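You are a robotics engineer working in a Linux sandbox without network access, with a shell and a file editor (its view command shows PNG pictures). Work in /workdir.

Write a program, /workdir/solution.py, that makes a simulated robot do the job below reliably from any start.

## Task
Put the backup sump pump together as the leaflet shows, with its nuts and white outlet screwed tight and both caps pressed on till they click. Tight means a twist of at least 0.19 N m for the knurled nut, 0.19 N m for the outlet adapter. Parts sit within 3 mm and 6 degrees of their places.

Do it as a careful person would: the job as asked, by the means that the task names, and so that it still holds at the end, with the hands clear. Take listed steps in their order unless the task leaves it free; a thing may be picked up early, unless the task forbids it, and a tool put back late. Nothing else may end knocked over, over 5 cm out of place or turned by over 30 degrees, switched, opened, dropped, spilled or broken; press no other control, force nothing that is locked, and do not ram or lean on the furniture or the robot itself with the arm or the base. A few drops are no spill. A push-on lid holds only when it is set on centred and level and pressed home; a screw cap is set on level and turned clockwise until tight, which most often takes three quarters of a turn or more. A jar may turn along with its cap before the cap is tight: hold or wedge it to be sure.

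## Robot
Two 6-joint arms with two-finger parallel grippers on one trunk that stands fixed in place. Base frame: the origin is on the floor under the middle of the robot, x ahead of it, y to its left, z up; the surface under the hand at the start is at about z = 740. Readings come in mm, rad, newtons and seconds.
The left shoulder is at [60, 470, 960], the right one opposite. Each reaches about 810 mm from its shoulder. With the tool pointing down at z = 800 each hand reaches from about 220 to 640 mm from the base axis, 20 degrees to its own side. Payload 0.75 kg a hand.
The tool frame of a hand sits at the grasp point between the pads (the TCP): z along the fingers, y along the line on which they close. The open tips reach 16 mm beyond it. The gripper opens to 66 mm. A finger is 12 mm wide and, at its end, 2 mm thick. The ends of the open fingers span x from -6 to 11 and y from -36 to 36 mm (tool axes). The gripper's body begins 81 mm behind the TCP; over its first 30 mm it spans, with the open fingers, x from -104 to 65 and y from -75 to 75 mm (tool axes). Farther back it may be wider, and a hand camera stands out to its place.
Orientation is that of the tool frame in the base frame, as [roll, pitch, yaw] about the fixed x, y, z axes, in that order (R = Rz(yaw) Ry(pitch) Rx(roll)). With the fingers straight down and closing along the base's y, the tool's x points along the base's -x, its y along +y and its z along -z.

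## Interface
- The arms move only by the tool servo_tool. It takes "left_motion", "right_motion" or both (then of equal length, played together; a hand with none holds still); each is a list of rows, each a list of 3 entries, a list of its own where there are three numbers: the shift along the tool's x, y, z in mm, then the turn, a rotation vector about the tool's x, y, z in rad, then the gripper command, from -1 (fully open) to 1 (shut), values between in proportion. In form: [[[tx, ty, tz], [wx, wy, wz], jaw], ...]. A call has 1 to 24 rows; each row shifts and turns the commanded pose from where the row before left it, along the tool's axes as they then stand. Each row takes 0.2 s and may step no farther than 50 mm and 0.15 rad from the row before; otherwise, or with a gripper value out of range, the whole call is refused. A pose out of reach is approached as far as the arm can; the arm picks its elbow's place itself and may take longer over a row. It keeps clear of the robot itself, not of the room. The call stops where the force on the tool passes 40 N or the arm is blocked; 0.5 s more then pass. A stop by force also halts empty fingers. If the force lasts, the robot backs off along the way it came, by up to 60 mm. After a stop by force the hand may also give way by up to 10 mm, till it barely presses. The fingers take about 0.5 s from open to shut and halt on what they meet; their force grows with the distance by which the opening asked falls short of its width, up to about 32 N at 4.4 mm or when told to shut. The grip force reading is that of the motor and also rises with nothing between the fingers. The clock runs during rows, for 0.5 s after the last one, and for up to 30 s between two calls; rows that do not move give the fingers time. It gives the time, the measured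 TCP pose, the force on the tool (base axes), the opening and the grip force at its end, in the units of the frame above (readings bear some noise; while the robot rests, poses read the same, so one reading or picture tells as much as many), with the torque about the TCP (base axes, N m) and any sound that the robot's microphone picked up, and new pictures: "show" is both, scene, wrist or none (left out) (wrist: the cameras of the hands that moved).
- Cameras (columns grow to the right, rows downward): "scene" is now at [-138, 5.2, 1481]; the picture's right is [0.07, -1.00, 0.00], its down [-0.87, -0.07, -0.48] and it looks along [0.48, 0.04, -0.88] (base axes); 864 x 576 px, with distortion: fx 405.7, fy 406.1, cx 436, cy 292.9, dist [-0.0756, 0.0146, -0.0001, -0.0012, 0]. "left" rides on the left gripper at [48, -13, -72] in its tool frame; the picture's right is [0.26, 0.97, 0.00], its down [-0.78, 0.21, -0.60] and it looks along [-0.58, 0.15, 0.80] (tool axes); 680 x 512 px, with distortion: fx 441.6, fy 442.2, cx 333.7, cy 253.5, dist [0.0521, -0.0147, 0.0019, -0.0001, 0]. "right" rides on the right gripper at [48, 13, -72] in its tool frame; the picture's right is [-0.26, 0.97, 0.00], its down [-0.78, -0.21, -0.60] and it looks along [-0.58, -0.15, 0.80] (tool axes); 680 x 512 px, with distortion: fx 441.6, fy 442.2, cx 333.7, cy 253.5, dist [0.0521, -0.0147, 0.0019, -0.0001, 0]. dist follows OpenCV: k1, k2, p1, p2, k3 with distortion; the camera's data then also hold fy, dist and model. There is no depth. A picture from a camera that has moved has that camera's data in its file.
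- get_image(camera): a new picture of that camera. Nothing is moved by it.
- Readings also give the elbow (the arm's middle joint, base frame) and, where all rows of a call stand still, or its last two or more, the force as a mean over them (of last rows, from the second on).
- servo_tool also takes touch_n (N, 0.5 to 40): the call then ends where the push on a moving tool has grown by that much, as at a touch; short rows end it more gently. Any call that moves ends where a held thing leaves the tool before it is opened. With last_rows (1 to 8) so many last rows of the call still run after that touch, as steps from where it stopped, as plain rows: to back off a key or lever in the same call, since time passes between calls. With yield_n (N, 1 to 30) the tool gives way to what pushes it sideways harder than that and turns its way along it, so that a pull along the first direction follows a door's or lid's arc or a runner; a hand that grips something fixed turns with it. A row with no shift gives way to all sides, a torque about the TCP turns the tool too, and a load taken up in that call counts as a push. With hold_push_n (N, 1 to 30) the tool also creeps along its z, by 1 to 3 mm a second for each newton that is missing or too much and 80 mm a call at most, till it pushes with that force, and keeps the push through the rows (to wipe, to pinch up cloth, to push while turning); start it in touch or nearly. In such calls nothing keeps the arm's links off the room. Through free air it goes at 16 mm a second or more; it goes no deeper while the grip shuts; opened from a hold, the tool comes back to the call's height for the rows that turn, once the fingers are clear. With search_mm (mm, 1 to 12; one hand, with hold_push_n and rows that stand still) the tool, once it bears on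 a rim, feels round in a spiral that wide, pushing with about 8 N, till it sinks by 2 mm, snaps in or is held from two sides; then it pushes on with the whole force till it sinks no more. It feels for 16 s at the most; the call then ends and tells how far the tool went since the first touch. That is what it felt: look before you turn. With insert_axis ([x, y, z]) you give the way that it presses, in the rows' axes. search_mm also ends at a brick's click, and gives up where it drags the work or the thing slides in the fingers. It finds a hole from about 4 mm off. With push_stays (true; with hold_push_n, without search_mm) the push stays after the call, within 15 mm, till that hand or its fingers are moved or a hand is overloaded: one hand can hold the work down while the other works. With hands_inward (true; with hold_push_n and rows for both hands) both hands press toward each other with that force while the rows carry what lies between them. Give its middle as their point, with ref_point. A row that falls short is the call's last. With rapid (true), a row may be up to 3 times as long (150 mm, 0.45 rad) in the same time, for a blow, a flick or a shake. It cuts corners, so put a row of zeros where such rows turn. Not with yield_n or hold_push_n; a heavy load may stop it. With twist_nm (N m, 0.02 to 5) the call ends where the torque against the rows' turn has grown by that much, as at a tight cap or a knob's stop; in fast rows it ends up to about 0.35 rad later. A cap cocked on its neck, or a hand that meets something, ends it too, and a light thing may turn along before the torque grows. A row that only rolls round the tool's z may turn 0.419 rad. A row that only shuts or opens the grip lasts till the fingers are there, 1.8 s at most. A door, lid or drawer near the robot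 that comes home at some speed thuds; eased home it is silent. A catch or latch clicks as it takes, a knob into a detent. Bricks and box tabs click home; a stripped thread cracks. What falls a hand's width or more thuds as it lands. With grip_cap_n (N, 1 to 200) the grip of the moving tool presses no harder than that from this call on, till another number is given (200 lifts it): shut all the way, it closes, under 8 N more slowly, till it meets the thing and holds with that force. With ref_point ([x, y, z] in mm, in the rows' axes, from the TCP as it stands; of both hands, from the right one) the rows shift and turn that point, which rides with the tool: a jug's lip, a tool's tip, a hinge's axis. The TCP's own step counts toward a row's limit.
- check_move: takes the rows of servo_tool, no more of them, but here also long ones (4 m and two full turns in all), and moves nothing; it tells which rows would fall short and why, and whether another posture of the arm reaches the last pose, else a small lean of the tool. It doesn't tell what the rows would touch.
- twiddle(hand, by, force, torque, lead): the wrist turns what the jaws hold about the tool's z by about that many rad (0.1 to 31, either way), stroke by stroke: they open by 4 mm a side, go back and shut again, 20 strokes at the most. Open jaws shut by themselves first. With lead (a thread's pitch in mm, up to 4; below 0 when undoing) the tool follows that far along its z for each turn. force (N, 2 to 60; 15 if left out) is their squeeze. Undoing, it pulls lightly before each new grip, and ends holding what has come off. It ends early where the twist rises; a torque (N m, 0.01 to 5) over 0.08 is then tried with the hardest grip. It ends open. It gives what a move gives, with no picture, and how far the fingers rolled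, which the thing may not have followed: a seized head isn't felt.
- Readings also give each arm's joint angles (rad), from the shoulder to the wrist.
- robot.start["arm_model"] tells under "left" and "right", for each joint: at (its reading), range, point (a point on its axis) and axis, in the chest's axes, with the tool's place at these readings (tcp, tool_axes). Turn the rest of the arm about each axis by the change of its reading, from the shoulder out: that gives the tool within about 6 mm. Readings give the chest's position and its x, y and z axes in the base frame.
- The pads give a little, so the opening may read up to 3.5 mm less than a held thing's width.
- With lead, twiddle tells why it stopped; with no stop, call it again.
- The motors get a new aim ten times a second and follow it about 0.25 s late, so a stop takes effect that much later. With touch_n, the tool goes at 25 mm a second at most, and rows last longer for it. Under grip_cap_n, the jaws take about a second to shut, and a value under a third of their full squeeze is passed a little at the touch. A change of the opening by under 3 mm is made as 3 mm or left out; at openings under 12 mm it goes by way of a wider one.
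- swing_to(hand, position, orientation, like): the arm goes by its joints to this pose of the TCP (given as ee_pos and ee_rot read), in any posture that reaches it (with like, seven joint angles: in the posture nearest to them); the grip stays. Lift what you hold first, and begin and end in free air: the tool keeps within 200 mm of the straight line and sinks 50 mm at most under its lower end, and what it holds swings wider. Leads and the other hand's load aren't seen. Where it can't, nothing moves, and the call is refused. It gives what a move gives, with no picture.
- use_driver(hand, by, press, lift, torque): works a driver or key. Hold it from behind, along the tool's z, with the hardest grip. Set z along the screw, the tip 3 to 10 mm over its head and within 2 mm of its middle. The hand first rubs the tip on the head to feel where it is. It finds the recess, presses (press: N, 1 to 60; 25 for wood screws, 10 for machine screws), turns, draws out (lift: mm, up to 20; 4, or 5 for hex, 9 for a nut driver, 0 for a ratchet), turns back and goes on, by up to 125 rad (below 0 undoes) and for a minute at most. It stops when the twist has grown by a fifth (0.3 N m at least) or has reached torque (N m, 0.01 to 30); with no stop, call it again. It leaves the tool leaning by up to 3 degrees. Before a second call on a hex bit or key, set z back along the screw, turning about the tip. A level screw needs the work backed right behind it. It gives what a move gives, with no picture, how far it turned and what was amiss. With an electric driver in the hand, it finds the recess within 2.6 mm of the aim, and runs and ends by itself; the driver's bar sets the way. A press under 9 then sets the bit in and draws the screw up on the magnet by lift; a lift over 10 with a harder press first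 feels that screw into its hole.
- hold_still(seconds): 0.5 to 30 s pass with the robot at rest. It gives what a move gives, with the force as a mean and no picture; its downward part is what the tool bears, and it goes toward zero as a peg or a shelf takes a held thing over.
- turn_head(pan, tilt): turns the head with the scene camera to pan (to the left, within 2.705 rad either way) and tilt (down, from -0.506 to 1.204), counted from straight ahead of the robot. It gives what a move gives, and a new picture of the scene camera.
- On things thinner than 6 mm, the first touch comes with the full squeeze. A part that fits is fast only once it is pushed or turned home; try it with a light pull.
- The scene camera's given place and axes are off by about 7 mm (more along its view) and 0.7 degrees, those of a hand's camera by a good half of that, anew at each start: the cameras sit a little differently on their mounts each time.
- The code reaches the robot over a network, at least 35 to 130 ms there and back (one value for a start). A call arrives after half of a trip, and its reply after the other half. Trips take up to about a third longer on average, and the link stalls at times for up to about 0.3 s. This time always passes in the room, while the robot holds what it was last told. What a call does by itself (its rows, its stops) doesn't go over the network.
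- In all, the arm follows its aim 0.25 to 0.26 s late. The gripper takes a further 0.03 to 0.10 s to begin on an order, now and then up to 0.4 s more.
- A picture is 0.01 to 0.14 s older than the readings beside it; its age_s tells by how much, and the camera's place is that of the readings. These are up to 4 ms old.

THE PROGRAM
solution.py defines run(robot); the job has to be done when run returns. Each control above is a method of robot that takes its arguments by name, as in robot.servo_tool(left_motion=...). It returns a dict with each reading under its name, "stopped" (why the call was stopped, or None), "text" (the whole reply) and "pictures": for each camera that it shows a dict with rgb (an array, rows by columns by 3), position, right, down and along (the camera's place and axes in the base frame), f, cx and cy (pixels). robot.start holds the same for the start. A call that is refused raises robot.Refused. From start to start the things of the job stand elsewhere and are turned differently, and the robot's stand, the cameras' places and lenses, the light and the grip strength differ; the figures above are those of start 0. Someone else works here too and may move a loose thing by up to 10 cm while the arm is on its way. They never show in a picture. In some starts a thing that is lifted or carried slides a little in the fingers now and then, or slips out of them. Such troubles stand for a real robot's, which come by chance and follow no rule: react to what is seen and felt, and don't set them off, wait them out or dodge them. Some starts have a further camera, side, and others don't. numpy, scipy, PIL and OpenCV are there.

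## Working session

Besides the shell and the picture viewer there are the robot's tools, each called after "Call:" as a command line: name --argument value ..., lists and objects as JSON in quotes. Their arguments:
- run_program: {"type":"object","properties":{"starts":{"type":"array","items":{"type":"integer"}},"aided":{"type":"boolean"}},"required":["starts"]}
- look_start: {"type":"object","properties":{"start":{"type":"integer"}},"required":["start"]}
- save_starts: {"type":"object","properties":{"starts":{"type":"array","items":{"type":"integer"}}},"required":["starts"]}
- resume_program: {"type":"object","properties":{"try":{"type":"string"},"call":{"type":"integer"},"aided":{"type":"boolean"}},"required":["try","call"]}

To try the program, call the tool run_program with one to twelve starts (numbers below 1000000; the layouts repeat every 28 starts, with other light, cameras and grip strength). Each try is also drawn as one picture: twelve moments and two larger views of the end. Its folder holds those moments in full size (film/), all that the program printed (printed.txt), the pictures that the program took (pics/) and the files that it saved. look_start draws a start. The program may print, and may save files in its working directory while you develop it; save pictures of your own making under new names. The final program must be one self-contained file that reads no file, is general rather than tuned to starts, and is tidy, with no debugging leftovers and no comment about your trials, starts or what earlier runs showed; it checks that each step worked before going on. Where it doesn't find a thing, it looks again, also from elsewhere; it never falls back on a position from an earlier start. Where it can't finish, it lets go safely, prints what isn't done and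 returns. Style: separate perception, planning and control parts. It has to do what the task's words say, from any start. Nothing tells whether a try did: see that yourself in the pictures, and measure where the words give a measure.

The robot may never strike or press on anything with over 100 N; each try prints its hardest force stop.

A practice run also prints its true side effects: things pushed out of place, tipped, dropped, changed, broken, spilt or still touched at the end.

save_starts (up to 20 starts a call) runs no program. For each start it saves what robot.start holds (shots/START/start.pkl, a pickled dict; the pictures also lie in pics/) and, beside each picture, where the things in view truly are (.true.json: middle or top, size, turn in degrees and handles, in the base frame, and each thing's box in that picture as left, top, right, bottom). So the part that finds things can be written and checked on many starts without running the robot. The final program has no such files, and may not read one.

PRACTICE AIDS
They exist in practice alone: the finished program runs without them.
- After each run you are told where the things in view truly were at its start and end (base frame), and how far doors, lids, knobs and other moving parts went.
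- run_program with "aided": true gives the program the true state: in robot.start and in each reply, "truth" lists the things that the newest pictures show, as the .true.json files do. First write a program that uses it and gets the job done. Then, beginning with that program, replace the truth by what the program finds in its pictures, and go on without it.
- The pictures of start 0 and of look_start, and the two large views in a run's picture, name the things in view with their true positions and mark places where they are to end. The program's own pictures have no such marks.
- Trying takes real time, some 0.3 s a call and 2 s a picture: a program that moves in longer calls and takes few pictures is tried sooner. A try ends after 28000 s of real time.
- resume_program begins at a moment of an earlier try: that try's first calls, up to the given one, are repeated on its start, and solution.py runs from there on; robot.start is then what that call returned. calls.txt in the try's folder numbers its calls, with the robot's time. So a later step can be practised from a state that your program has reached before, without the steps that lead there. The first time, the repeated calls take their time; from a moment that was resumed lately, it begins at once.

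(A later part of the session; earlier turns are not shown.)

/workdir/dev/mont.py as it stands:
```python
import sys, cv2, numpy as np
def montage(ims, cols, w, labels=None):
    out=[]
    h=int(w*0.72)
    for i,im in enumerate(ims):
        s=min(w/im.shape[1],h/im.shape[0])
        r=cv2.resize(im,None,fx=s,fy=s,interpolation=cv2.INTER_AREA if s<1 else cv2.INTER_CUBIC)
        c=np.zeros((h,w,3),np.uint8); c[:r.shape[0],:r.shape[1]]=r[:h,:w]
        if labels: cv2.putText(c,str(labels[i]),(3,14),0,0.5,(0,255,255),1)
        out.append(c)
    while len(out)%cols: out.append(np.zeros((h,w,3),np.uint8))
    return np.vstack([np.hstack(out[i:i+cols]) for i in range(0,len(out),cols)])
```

View /workdir/start0/pics/000_scene.png

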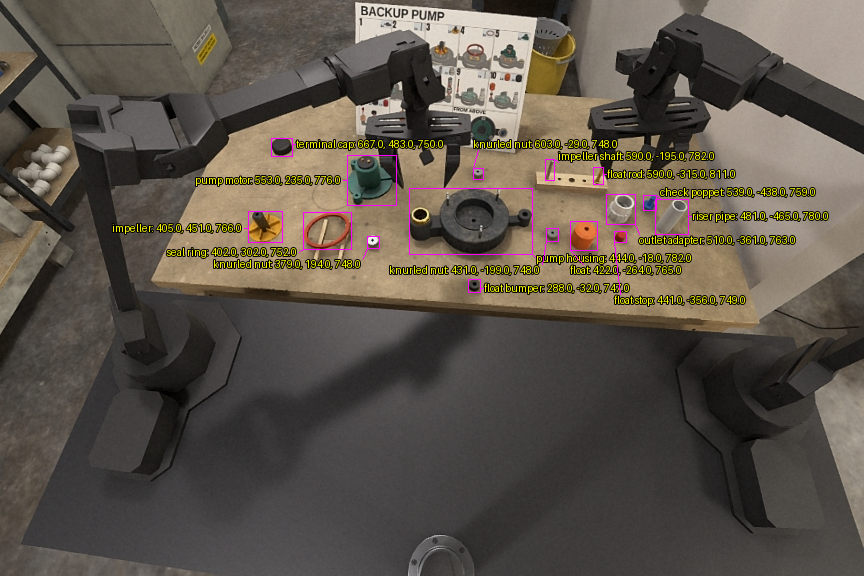

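```bash
cd /workdir/dev; cat maps.py; cat vis.py | head -30; cat lay.py; OMP_NUM_THREADS=1 python t18.py drag 6 8 10 16 20 22 24 4 9 
```

```text
from vis import *
import sys
COL={'housing':(60,60,60),'motor':(60,140,40),'ring':(0,0,220),'impeller':(0,200,230),'nut':(200,100,100),'float':(0,120,255),'stop':(0,0,200),'bumper':(0,0,0),'cap':(30,30,30),'adapter':(180,180,180),'riser':(120,120,120),'poppet':(255,0,0),'rod':(0,140,170),'shaft':(150,150,150)}
S=.42
def px(p): return (int((620-p[1])*S),int((800-p[0])*S))
def draw(s,extra=None):
    im=np.full((int(640*S),int(1200*S),3),245,np.uint8)
    T=[t for t in true_things(s) if t['name'] in SHORT]
    for h in SIDE:
        for r,c in((520,(150,220,150)),(600,(200,200,150)),(745,(200,170,230))): cv2.circle(im,px(SHOULDER[h]),int(r*S),c,1,cv2.LINE_AA)
    for t in T:
        n=SHORT[t['name']];M=true_pose(t)
        for x,y,i,o,lo,hi in SHAPES[n].solids: cv2.circle(im,px(spot(M,(x,y,0))),max(2,int(o*S)),COL[n],1 if n in('ring','housing') else -1,cv2.LINE_AA)
        if n=='shaft': e=M[0,3]-340;cv2.line(im,px((e,620)),px((e,-580)),(0,0,0),1)
    cv2.putText(im,str(s),(4,20),0,.7,(0,0,0),2);cv2.rectangle(im,(0,0),im.shape[1::-1],(0,0,0),1)
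    if extra: extra(im)
    return im
if __name__=='__main__':
    L=[int(a) for a in sys.argv[1:]];ims=[draw(s) for s in L]
    while len(ims)%3: ims.append(ims[0]*0)
    cv2.imwrite('/workdir/view/a.png',np.vstack([np.hstack(ims[i:i+3]) for i in range(0,len(ims),3)]))
import pickle,json,sys,time
from core import *
from mont import montage
from lay import things as true_things
np.set_printoptions(precision=2,suppress=True,linewidth=200)
SHORT={'pump housing':'housing','impeller shaft':'shaft','impeller':'impeller','seal ring':'ring','pump motor':'motor','check poppet':'poppet','riser pipe':'riser','float rod':'rod','float bumper':'bumper','float':'float','knurled nut':'nut','terminal cap':'cap','outlet adapter':'adapter','float stop':'stop'}
def true_pose(t):
    n=SHORT[t['name']];off={'housing':(6,0),'motor':(0,10.2)}.get(n,(0,0));M=shift(t['centre'])@turn(Z,np.radians(t['yaw']))@shift((-off[0],-off[1],-SHAPES[n].height/2))
    if t['tilt']==0: M[2,3]=t['foot_top_z'][0]
    return M
def rpose(r,h):
    M=shift(r[h+'_ee_pos']);M[:3,:3]=Rotation.from_euler('xyz',r[h+'_ee_rot']).as_matrix();return M
def views(run):
    L=pickle.load(open(f'/workdir/runs/{run}/log.pkl','rb'));out=[]
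    for e in L[1:]:
        for h,p in e['r'].get('pictures',{}).items():
            if h in SIDE: out.append((h,joints_for(shift(-SHOULDER[h])@rpose(e['r'],h)),e['r'][h+'_gripper_width'],p))
    return out
def draw(pic,scene,scale=1,cols=None,gamma=0.75):
    im=cv2.resize((255*(pic.rgb[...,::-1]/255.)**gamma).astype(np.uint8),None,fx=scale,fy=scale,interpolation=cv2.INTER_CUBIC)
    for k,(sh,M) in enumerate(scene):
        _,uv,n,a,b=visible_edges(pic,sh,M,scene[:k]+scene[k+1:])
        for p in uv: cv2.circle(im,tuple(np.rint(((p+.5)*scale-.5)*4).astype(int)),4,cols[k] if cols else (0,255,0),-1,cv2.LINE_AA,2)
    return im
import json,glob,pickle,numpy as np
def things(s):
    out={}
    best=[]
    for f in glob.glob(f'/workdir/shots/{s}/pics/*.true.json'):
        for t in json.load(open(f))['things']:
            if not any(u['name']==t['name'] and u['centre']==t['centre'] for u in best): best.append(t)
    return best
if __name__=='__main__':
  for s in range(28):
    th=things(s); g=lambda n:[t for t in th if t['name']==n]
    H=g('pump housing')[0]; a=np.radians(H['yaw']); c=np.array(H['centre'][:2])-6*np.array([np.cos(a),np.sin(a)])
    sh=(g('impeller shaft') or [None])[0]
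    def d(c,a):
        P=np.array([c+r*np.array([np.cos(a+b),np.sin(a+b)]) for r,b in((64,np.pi/2),(64,np.radians(210)),(64,np.radians(330)),(118,0))])
        return np.minimum(np.hypot(P[:,0]-60,P[:,1]-470),np.hypot(P[:,0]-60,P[:,1]+470))
    edge=sh['centre'][0]-340
    best=None
    for dx in range(-260,30,10):
        for dy in range(-200,201,10):
            for da in (0,):
                if c[0]+dx>=edge+70 and d(c+[dx,dy],a+da).max()<588:
                    k=np.hypot(dx,dy)
                    if best is None or k<best[0]: best=(round(k),dx,dy)
    print(s,len(th),'edge',edge,'shy',sh['centre'][1],'H',c.round(),H['yaw'],d(c,a).round(),best)
6 [513.  69.] -> [450. 125.]  [nut left 0.5] l138 l138 l138 0.5s
8 [505. 120.] -> [439. 172.]  [nut left 0.4] l141 l141 l141 0.6s
10 [578.  56.] -> [404. 137.]  [bumper left 0.8] [nut left 0.0] [nut left 0.6] [nut left 0.4] l141 l141 l141 l167 l166 l164 l163 1.9s
16 [583. -45.] -> [423. -69.]  [nut right 0.0] [nut right 0.0] [stop right 1.3] r-166 r-165 r-164 r-163 r-162 l151 1.5s
20 [595.  62.] -> [478. 156.]  l168 l167 l166 l113 l114 l115 0.4s
22 [629. 106.] -> [480. 174.]  [nut left 0.2] [nut left 0.0] [nut left 0.0] l147 l147 l147 l173 l172 l144 1.2s
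24 [449.  92.] -> [409. 131.]  l135 l135 0.2s
4 [546. 139.] -> [494. 202.]  l119 l120 l148 0.2s
9 [520. 141.] -> [470. 162.]  l144 l170 0.1s
```

View /workdir/view/a.png

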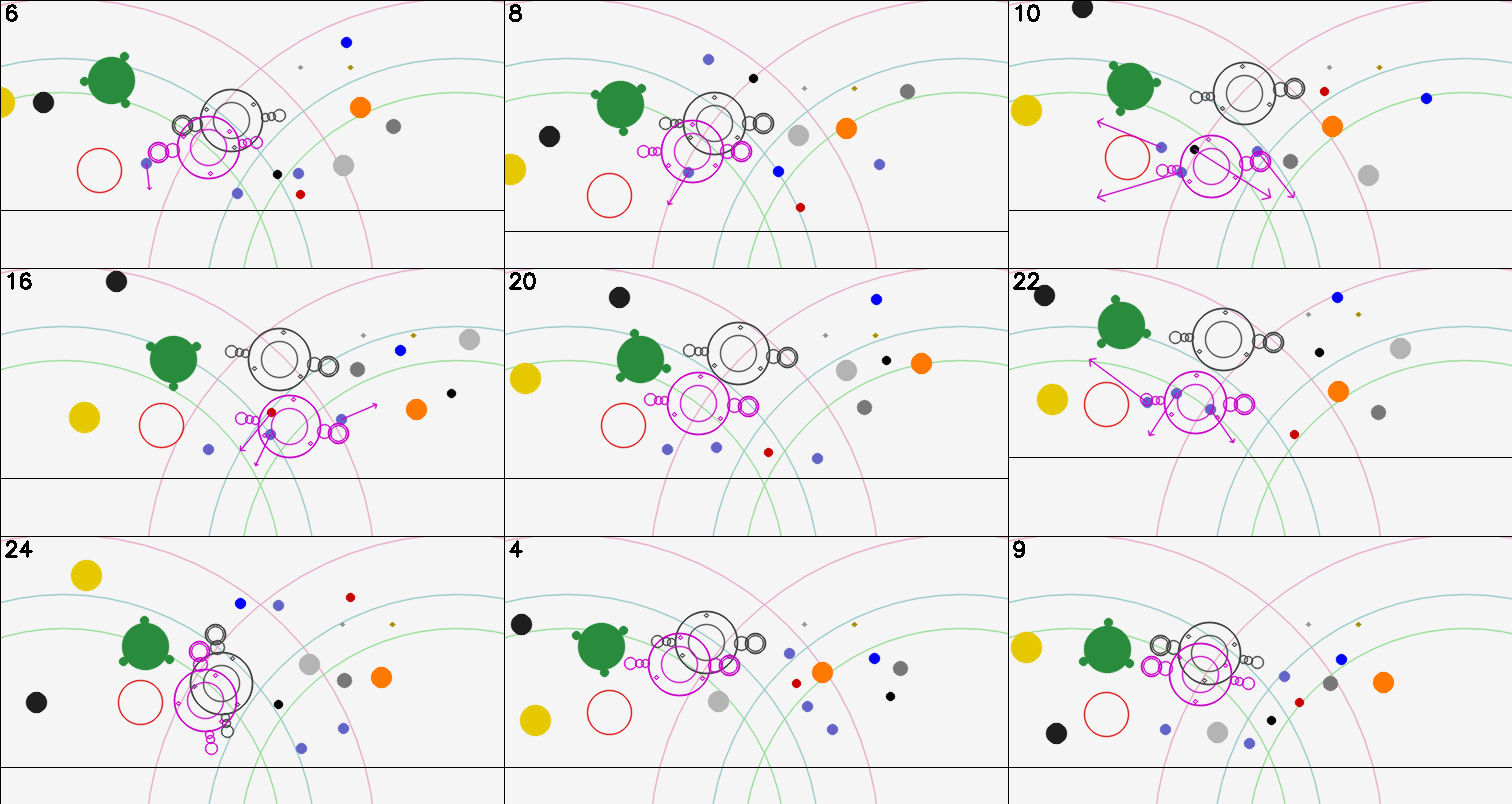

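```bash
cd /workdir; ls runs; grep -l stroke runs/*/log.txt; for r in 021 022 023; do for d in runs/$r*; do echo "## $d"; grep -E 'stroke|TRUE (knurled|outlet|pump motor)|crack' $d/log.txt | cut -c1-260 | tail -32; done; done; grep -il crack runs/*/*.txt
```

```text
003_start2
004_start2
005_start0
006_start0
007_start0
008_start18
008_start3
008_start9
009_start0
010_start20
010_start26
011_start0
011_start20
011_start22
012_start18
012_start22
013_start18
013_start3
014_start18
015_start1
015_start11
015_start12
015_start14
015_start16
015_start22
015_start24
015_start26
015_start27
015_start4
015_start6
015_start8
016_start3
016_start9
017_start3
018_start3
019_start3
020_start3
021_start3
022_start3
023_start0
024_start20
024_start21
025_start21
026_start21
027_start21
028_start21
029_start21
030_start21
031_start21
runs/021_start3/log.txt
runs/022_start3/log.txt
runs/023_start0/log.txt
runs/028_start21/log.txt
runs/029_start21/log.txt
runs/030_start21/log.txt
## runs/021_start3
 331.9    TRUE knurled nut in housing [ -75.2 -129.     0. ] foot [740.0, 757.0] tilt 0 yaw -72.0
 331.9    TRUE knurled nut in housing [219.  50.   0.] foot [740.0, 757.0] tilt 0 yaw -175.0
 331.9    TRUE knurled nut in housing [-130.   109.8   40. ] foot [780.0, 797.0] tilt 0 yaw -112.0
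 341.7    TRUE knurled nut in housing [ -75.2 -129.     0. ] foot [740.0, 757.0] tilt 0 yaw -72.0
 341.7    TRUE knurled nut in housing [219.  50.   0.] foot [740.0, 757.0] tilt 0 yaw -175.0
 341.7    TRUE knurled nut in housing [-0.5 63.7 78. ] foot [818.0, 835.0] tilt 0 yaw -120.0
 372.1   reply the arm has no room for the strokes | fingers rolled: 2.67 / strokes: 5 / stopped: the arm has no room for the strokes F [-3.1, 3.7, -0.5] M [-0.26, 0.19, 0.03] w 20.9 q [-42.2  49.4  56.9  -2.9  70.6 175.2]
   0.0    TRUE knurled nut in housing [ -75.2 -129.     0. ] foot [740.0, 757.0] tilt 0 yaw -72.0
   0.0    TRUE knurled nut in housing [219.  50.   0.] foot [740.0, 757.0] tilt 0 yaw -175.0
   0.0    TRUE knurled nut in housing [-0.5 63.7 77. ] foot [817.0, 835.0] tilt 0 yaw 91.0
 407.9   reply the arm has no room for the strokes | fingers rolled: 1.379 / strokes: 4 / stopped: the arm has no room for the strokes F [-2.9, 3.3, 0.0] M [-0.26, -0.01, 0.05] w 20.0 q [-42.2  52.2  50.3  -2.2  73.7 175.1]
   0.0    TRUE knurled nut in housing [ -74.2 -128.9    0. ] foot [740.0, 757.0] tilt 0 yaw -72.0
   0.0    TRUE knurled nut in housing [220.   50.1   0. ] foot [740.0, 757.0] tilt 0 yaw -175.0
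   0.0    TRUE knurled nut in housing [-0.5 63.7 77. ] foot [817.0, 834.0] tilt 0 yaw -23.0
 429.6   reply the grip shut on nothing | fingers rolled: 0.0 / strokes: 0 / stopped: the grip shut on nothing F [2.3, -1.6, 1.1] M [0.16, 0.08, -0.03] w 0.0 q [-40.5  52.3  50.3  -2.3  72.8 130.6]
   0.0    TRUE knurled nut in housing [ -74.2 -128.9    0. ] foot [740.0, 757.0] tilt 0 yaw -72.0
   0.0    TRUE knurled nut in housing [220.   50.1   0. ] foot [740.0, 757.0] tilt 0 yaw -175.0
   0.0    TRUE knurled nut in housing [-0.5 63.7 77. ] foot [817.0, 834.0] tilt 0 yaw 17.0
 432.1   reply the jaws are shut, and hold nothing | fingers rolled: 0.0 / strokes: 0 / stopped: the jaws are shut, and hold nothing F [2.1, -1.3, 1.4] M [0.16, 0.09, -0.01] w 0.0 q [-40.5  52.3  50.3  -2.3  72.8 130.6]
   0.0    TRUE knurled nut in housing [ -74.2 -128.9    0. ] foot [740.0, 757.0] tilt 0 yaw -72.0
   0.0    TRUE knurled nut in housing [220.   50.1   0. ] foot [740.0, 757.0] tilt 0 yaw -175.0
   0.0    TRUE knurled nut in housing [-0.5 63.7 77. ] foot [817.0, 834.0] tilt 0 yaw 17.0
 434.5   reply the jaws are shut, and hold nothing | fingers rolled: 0.0 / strokes: 0 / stopped: the jaws are shut, and hold nothing F [0.6, -1.6, 0.5] M [0.18, 0.11, -0.02] w 0.0 q [-40.5  52.3  50.3  -2.3  72.7 130.6]
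   0.0    TRUE knurled nut in housing [ -74.2 -128.9    0. ] foot [740.0, 757.0] tilt 0 yaw -72.0
   0.0    TRUE knurled nut in housing [220.   50.1   0. ] foot [740.0, 757.0] tilt 0 yaw -175.0
   0.0    TRUE knurled nut in housing [-0.5 63.7 77. ] foot [817.0, 834.0] tilt 0 yaw 17.0
## runs/022_start3
 505.1    TRUE pump motor [792.0, 865.0] -94.0 0
 505.1    TRUE knurled nut [813.0, 830.0] -30.0 0
 510.4 stroke 16 M0 [0.28, 0.15, -0.03] M [0.0, -0.19, 0.02] F [-11.3, 11.0, 2.3] w 23.8 10.3 off [ 0.6  0.4 11.2] None None
 514.8    TRUE pump motor [792.0, 865.0] -94.0 0
 514.8    TRUE knurled nut [813.0, 830.0] -134.0 0
 520.2 stroke 17 M0 [0.25, 0.16, -0.04] M [-0.11, -0.16, 0.04] F [13.8, -12.2, -0.7] w 23.8 9.8 off [1.  0.8 6.9] None None
 524.6    TRUE pump motor [792.0, 865.0] -94.0 0
 524.6    TRUE knurled nut [813.0, 830.0] 107.0 0
 530.5 stroke 18 M0 [-0.17, -0.11, 0.05] M [0.07, 0.23, 0.03] F [-2.3, 2.5, 4.5] w 23.8 11.6 off [ 2.7  1.9 11.1] None None
 535.0    TRUE pump motor [792.0, 865.0] -94.0 0
 535.0    TRUE knurled nut [812.0, 829.0] -12.0 0
 540.4 stroke 19 M0 [0.13, 0.07, -0.04] M [-0.02, 0.06, 0.05] F [-9.6, 7.9, 2.8] w 24.2 11.2 off [ 1.2  1.  13.3] None None
 544.8    TRUE pump motor [792.0, 865.0] -94.0 0
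 544.8    TRUE knurled nut [812.0, 829.0] -112.0 0
 550.2 stroke 20 M0 [-0.16, -0.16, 0.02] M [0.02, -0.11, 0.08] F [3.5, -3.7, 4.1] w 23.8 11.1 off [3.3 2.3 9.8] None None
 554.6    TRUE pump motor [792.0, 866.0] -94.0 0
 554.6    TRUE knurled nut [812.0, 829.0] -161.0 0
 560.0 stroke 21 M0 [0.25, 0.15, -0.06] M [0.06, 0.09, 0.13] F [-1.0, 0.1, 3.2] w 23.8 9.3 off [ 3.4  2.5 11.1] None None
 564.4    TRUE pump motor [791.0, 868.0] -94.0 2
 564.4    TRUE knurled nut [812.0, 829.0] 170.0 0
 570.0 stroke 22 M0 [0.26, 0.14, 0.0] M [0.21, 0.32, 0.18] F [18.0, -16.6, -6.7] w 23.8 11.2 off [-1.  -0.3  4.9] None None
 574.5    TRUE pump motor [791.0, 867.0] -94.0 1
 574.5    TRUE knurled nut [812.0, 829.0] 168.0 0
 579.9 stroke 23 M0 [-0.2, -0.11, 0.01] M [0.14, 0.12, 0.03] F [16.1, -14.7, -6.9] w 24.2 12.3 off [0.2 0.4 4.9] None None
 584.6    TRUE pump motor [791.0, 867.0] -94.0 1
 584.6    TRUE knurled nut [812.0, 829.0] 165.0 0
 590.5 stroke 24 M0 [-0.07, -0.12, 0.03] M [0.18, 0.11, 0.07] F [9.2, -9.3, 3.4] w 23.8 10.3 off [0.6 0.5 4. ] None None
 594.9    TRUE pump motor [791.0, 868.0] -94.0 1
 594.9    TRUE knurled nut [812.0, 829.0] 143.0 0
 600.1 stroke 25 M0 [-0.18, -0.08, 0.04] M [0.18, 0.18, 0.02] F [0.4, -0.2, 6.6] w 24.0 11.1 off [0.4 0.3 8. ] None None
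 604.7    TRUE pump motor [791.0, 867.0] -94.0 1
 604.7    TRUE knurled nut [812.0, 829.0] 146.0 0
## runs/023_start0
 619.7 stroke 23 M [-0.1, 0.12, 0.02] F [1.9, 3.2, 0.4] w 0.0 off [12.9 17.   6.9] None stopped in row 20 (right hand): the held thing left the tool; the commanded pose is now the measured one
 625.5    TRUE pump motor [791.0, 868.0] 102.0 2 est 811.64
 625.5    TRUE knurled nut [812.0, 829.0] -78.0 0 est 811.64
 633.0 stroke 24 M [-0.09, 0.11, 0.0] F [2.4, 2.1, 1.1] w 0.0 off [15.1 13.9 12. ] None stopped in row 22 (right hand): the held thing left the tool; the commanded pose is now the measured one
 639.0    TRUE pump motor [791.0, 869.0] 102.0 2 est 811.62
 639.0    TRUE knurled nut [812.0, 829.0] -82.0 0 est 811.62
 719.0    TRUE outlet adapter in housing [119.1  -1.6  59. ] foot [799.0, 847.0] tilt 0 yaw -153.0
 727.1    TRUE outlet adapter in housing [117.6  -1.1  57. ] foot [797.0, 844.0] tilt 0 yaw -154.0
 730.0    TRUE outlet adapter in housing [117.6  -1.1  57. ] foot [797.0, 844.0] tilt 0 yaw -156.0
 730.0 stroke plan 1.57 left 29 180.0
 762.7 stroke 0 M [-0.32, 0.1, 0.07] F [-10.1, 9.3, 2.1] w 41.9 off [-0.5  3.1 36. ] None 
 770.9    TRUE outlet adapter [796.0, 843.0] 65.0 0 est 795.89
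 780.5 stroke 1 M [-0.03, 0.22, 0.15] F [-9.2, 7.6, 9.0] w 41.6 off [-0.2  3.2 39.9] None 
 796.8 stroke 2 M [-0.13, -0.13, 0.07] F [-7.1, 7.8, 1.5] w 41.4 off [-1.   1.1 35.5] None 
 815.4 stroke 3 M [-0.18, -0.05, 0.11] F [-12.2, 11.8, 5.9] w 41.3 off [ 1.2  4.9 36.2] None 
 823.2    TRUE outlet adapter [793.0, 840.0] 11.0 0 est 793.75
 832.8 stroke 4 M [0.04, 0.15, 0.1] F [-5.3, 4.2, 7.6] w 41.4 off [-0.4  3.  38. ] None 
 849.3 stroke 5 M [0.07, 0.16, 0.1] F [-7.0, 6.8, 5.6] w 41.8 off [ 0.1  3.  35.8] None 
 865.6 stroke 6 M [0.2, 0.25, 0.1] F [-4.8, 4.4, 4.6] w 41.9 off [ 1.1  3.9 36. ] None 
 873.5    TRUE outlet adapter [791.0, 838.0] -45.0 0 est 791.16
 883.7 stroke 7 M [-0.17, 0.18, -0.18] F [3.7, -3.5, 1.5] w 41.9 off [-0.6  1.8 39.6] None stopped in row 23 (left hand): the torque grew by the amount asked; the commanded pose is now the measured one
 889.8    TRUE pump motor [791.0, 869.0] 103.0 2 est 790.38
 889.8    TRUE outlet adapter [790.0, 837.0] -152.0 0 est 790.38
 893.5 stroke 8 M [-0.14, 0.35, -0.36] F [3.1, -2.7, 2.2] w 41.8 off [-0.3  0.9 36.8] None stopped in row 3 (left hand): the torque grew by the amount asked; the commanded pose is now the measured one
 895.2    TRUE pump motor [791.0, 869.0] 103.0 2 est 790.45
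 895.2    TRUE outlet adapter [790.0, 837.0] -150.0 0 est 790.45
 905.0 stroke 9 M [-0.08, -0.08, 0.04] F [-6.3, 3.7, 6.1] w 0.0 off [12.6 10.6 35.4] None stopped in row 5 (left hand): the force on the tool passed its limit at 48 N (the readings are from after the stop); the commanded pose is now the mea
 912.9    TRUE pump motor [791.0, 869.0] 97.0 2 est 790.45
 920.3 stroke 10 M [0.04, 0.08, 0.03] F [-1.1, 1.1, 4.6] w 0.0 off [10.7 12.  40.8] None stopped in row 23 (left hand): the force on the tool passed its limit at 40 N (the readings are from after the stop); the commanded pose is now the me
 926.2    TRUE pump motor [791.0, 869.0] 97.0 2 est 790.45
 933.5 stroke 11 M [-0.17, -0.13, 0.0] F [-2.6, 2.3, 2.9] w 0.0 off [16.4 11.9 38. ] None stopped in row 23 (left hand): the force on the tool passed its limit at 43 N (the readings are from after the stop); the commanded pose is now the me
 937.2    TRUE pump motor [791.0, 869.0] 96.0 2 est 790.45
```

```bash
cd /workdir; grep -E 'stroke|TRUE (knurled|outlet|pump motor)|=====|SETB' runs/023_start0/log.txt | cut -c1-220 | head -75; cat runs/023_start0/printed.txt | tail; ls runs/023_start0
```

```text
 126.6 [real 72] ===== shaft
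 154.1 [real 98] ===== impeller
 202.7 [real 140] ===== ring
 233.8 [real 169] ===== motor
 264.4    TRUE pump motor in housing [-1.3 -0.5 81. ] foot [821.0, 895.0] tilt 0 yaw 101.0
 273.1    TRUE pump motor in housing [ 0.3  1.2 76. ] foot [816.0, 889.0] tilt 0 yaw 102.0
 275.5    TRUE pump motor in housing [ 0.   0.3 52. ] foot [792.0, 866.0] tilt 0 yaw 102.0
 278.9    TRUE pump motor in housing [ 0.   0.3 52. ] foot [792.0, 865.0] tilt 0 yaw 102.0
 280.5 [real 223] ===== nut
 308.2    TRUE knurled nut in housing [ 0.3 64.6 78. ] foot [818.0, 835.0] tilt 0 yaw -6.0
 310.7    TRUE knurled nut in housing [ 1.3 64.4 78. ] foot [818.0, 835.0] tilt 0 yaw -6.0
 310.7 stroke plan 2.15 right 22 180.0
 340.0 stroke 0 M [-0.2, 0.38, 0.08] F [7.5, 8.8, -2.3] w 23.7 off [-0.2  0.4 10.5] None 
 346.3    TRUE knurled nut [818.0, 835.0] -112.0 0 est 817.27
 352.7 stroke 1 M [0.05, -0.05, -0.01] F [4.5, 6.9, -5.0] w 23.7 off [-1.9 -0.9 11.8] None 
 364.6 stroke 2 M [-0.13, 0.07, 0.06] F [7.2, 11.4, -1.6] w 23.7 off [-0.6 -0.3 11.3] None 
 376.4 stroke 3 M [-0.04, 0.03, 0.0] F [6.3, 9.3, -5.9] w 23.7 off [-1.2 -0.3 11.1] None 
 382.4    TRUE knurled nut [817.0, 834.0] -66.0 0 est 816.43
 388.8 stroke 4 M [0.06, -0.18, 0.0] F [5.9, 6.9, -6.2] w 23.7 off [-1.2 -0.4 12.4] None 
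 400.6 stroke 5 M [0.11, -0.13, 0.02] F [1.5, 3.4, -8.4] w 23.4 off [ 0.   0.6 10.9] None 
 412.7 stroke 6 M [0.04, -0.07, 0.02] F [7.2, 8.9, -7.4] w 23.8 off [-0.3  0.1  9.8] None 
 418.6    TRUE knurled nut [816.0, 833.0] -16.0 0 est 815.61
 425.0 stroke 7 M [-0.32, 0.17, 0.04] F [9.3, 11.5, -2.7] w 23.4 off [-0.2 -0.  12.6] None 
 436.8 stroke 8 M [0.08, 0.06, 0.03] F [5.8, 8.2, -5.5] w 23.8 off [-0.7 -0.1 11.9] None 
 449.2 stroke 9 M [-0.29, 0.24, 0.03] F [8.9, 12.3, -2.0] w 23.4 off [-0.1  0.2 12. ] None 
 455.4    TRUE knurled nut [815.0, 832.0] 31.0 0 est 814.78
 462.0 stroke 10 M [-0.03, -0.02, 0.03] F [4.6, 8.0, -5.3] w 23.8 off [ 0.   0.5 12.2] None 
 474.0 stroke 11 M [0.04, -0.06, 0.03] F [5.3, 7.0, -7.1] w 23.4 off [ 0.   0.3 11.5] None 
 485.8 stroke 12 M [0.08, -0.13, 0.0] F [5.2, 7.3, -5.4] w 23.8 off [-1.3 -0.4 11.4] None 
 491.8    TRUE knurled nut [814.0, 831.0] 75.0 0 est 814.02
 498.3 stroke 13 M [0.13, -0.09, 0.01] F [2.2, 3.4, -6.5] w 23.4 off [-0.   0.1 11.7] None 
 510.2 stroke 14 M [-0.03, -0.06, 0.06] F [4.0, 7.0, -5.3] w 23.8 off [ 0.   0.3 11.7] None 
 522.0 stroke 15 M [0.06, -0.22, 0.02] F [3.9, 7.1, -7.4] w 23.4 off [-0.9 -0.4 11.7] None 
 528.2    TRUE knurled nut [813.0, 830.0] 121.0 0 est 813.16
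 534.7 stroke 16 M [0.07, -0.14, 0.04] F [4.1, 7.7, -3.6] w 23.8 off [-0.8 -0.4 12.1] None 
 546.9 stroke 17 M [0.12, -0.03, -0.01] F [1.4, 3.8, -8.2] w 23.4 off [ 0.1  0.3 12. ] None 
 559.1 stroke 18 M [0.22, -0.23, 0.0] F [3.5, 5.2, -4.9] w 23.8 off [-1.5 -0.9 11.6] None 
 565.0    TRUE knurled nut [812.0, 829.0] 167.0 0 est 812.29
 571.4 stroke 19 M [-0.27, 0.2, 0.08] F [7.4, 10.0, -1.7] w 23.2 off [ 0.5  0.5 12.1] None 
 584.9 stroke 20 M [-0.29, 0.15, 0.22] F [7.3, 8.7, -0.1] w 23.4 off [-2.4 -1.4 12.7] None 
 590.8    TRUE pump motor [792.0, 866.0] 102.0 0 est 811.83
 590.8    TRUE knurled nut [812.0, 829.0] -28.0 0 est 811.83
 598.7 stroke 21 M [-0.1, 0.1, -0.06] F [0.9, 1.8, 0.7] w 23.4 off [-0.1  0.6 11.5] None stopped in row 13 (right hand): the torque grew by the amount asked; the commanded pose is now the measured one
 602.8    TRUE pump motor [791.0, 868.0] 102.0 1 est 811.76
 602.8    TRUE knurled nut [812.0, 829.0] -68.0 0 est 811.76
 608.6 stroke 22 M [-0.06, -0.27, 0.11] F [-0.6, -1.3, 3.5] w 13.4 off [ 5.9 20.7  6.9] None stopped in row 15 (right hand): the force on the tool passed its limit at 40 N (the readings are from after the stop); the comm
 612.7    TRUE pump motor [791.0, 868.0] 102.0 2 est 811.72
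 612.7    TRUE knurled nut [812.0, 829.0] -76.0 0 est 811.72
 619.7 stroke 23 M [-0.1, 0.12, 0.02] F [1.9, 3.2, 0.4] w 0.0 off [12.9 17.   6.9] None stopped in row 20 (right hand): the held thing left the tool; the commanded pose is now the measured one
 625.5    TRUE pump motor [791.0, 868.0] 102.0 2 est 811.64
 625.5    TRUE knurled nut [812.0, 829.0] -78.0 0 est 811.64
 633.0 stroke 24 M [-0.09, 0.11, 0.0] F [2.4, 2.1, 1.1] w 0.0 off [15.1 13.9 12. ] None stopped in row 22 (right hand): the held thing left the tool; the commanded pose is now the measured one
 639.0    TRUE pump motor [791.0, 869.0] 102.0 2 est 811.62
 639.0    TRUE knurled nut [812.0, 829.0] -82.0 0 est 811.62
 641.7 [real 685] ===== nut
 641.7 [real 685] ===== nut
 641.7 [real 685] ===== poppet
 687.1 [real 732] ===== adapter
 719.0    TRUE outlet adapter in housing [119.1  -1.6  59. ] foot [799.0, 847.0] tilt 0 yaw -153.0
 727.1    TRUE outlet adapter in housing [117.6  -1.1  57. ] foot [797.0, 844.0] tilt 0 yaw -154.0
 730.0    TRUE outlet adapter in housing [117.6  -1.1  57. ] foot [797.0, 844.0] tilt 0 yaw -156.0
 730.0 stroke plan 1.57 left 29 180.0
 762.7 stroke 0 M [-0.32, 0.1, 0.07] F [-10.1, 9.3, 2.1] w 41.9 off [-0.5  3.1 36. ] None 
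 770.9    TRUE outlet adapter [796.0, 843.0] 65.0 0 est 795.89
 780.5 stroke 1 M [-0.03, 0.22, 0.15] F [-9.2, 7.6, 9.0] w 41.6 off [-0.2  3.2 39.9] None 
 796.8 stroke 2 M [-0.13, -0.13, 0.07] F [-7.1, 7.8, 1.5] w 41.4 off [-1.   1.1 35.5] None 
 815.4 stroke 3 M [-0.18, -0.05, 0.11] F [-12.2, 11.8, 5.9] w 41.3 off [ 1.2  4.9 36.2] None 
 823.2    TRUE outlet adapter [793.0, 840.0] 11.0 0 est 793.75
 832.8 stroke 4 M [0.04, 0.15, 0.1] F [-5.3, 4.2, 7.6] w 41.4 off [-0.4  3.  38. ] None 
 849.3 stroke 5 M [0.07, 0.16, 0.1] F [-7.0, 6.8, 5.6] w 41.8 off [ 0.1  3.  35.8] None 
 865.6 stroke 6 M [0.2, 0.25, 0.1] F [-4.8, 4.4, 4.6] w 41.9 off [ 1.1  3.9 36. ] None 
 873.5    TRUE outlet adapter [791.0, 838.0] -45.0 0 est 791.16
 883.7 stroke 7 M [-0.17, 0.18, -0.18] F [3.7, -3.5, 1.5] w 41.9 off [-0.6  1.8 39.6] None stopped in row 23 (left hand): the torque grew by the amount asked; the commanded pose is now the measured one
 889.8    TRUE pump motor [791.0, 869.0] 103.0 2 est 790.38
 889.8    TRUE outlet adapter [790.0, 837.0] -152.0 0 est 790.38
calls.txt
film
film.png
log.txt
ov
pics
printed.txt
solution.py
```

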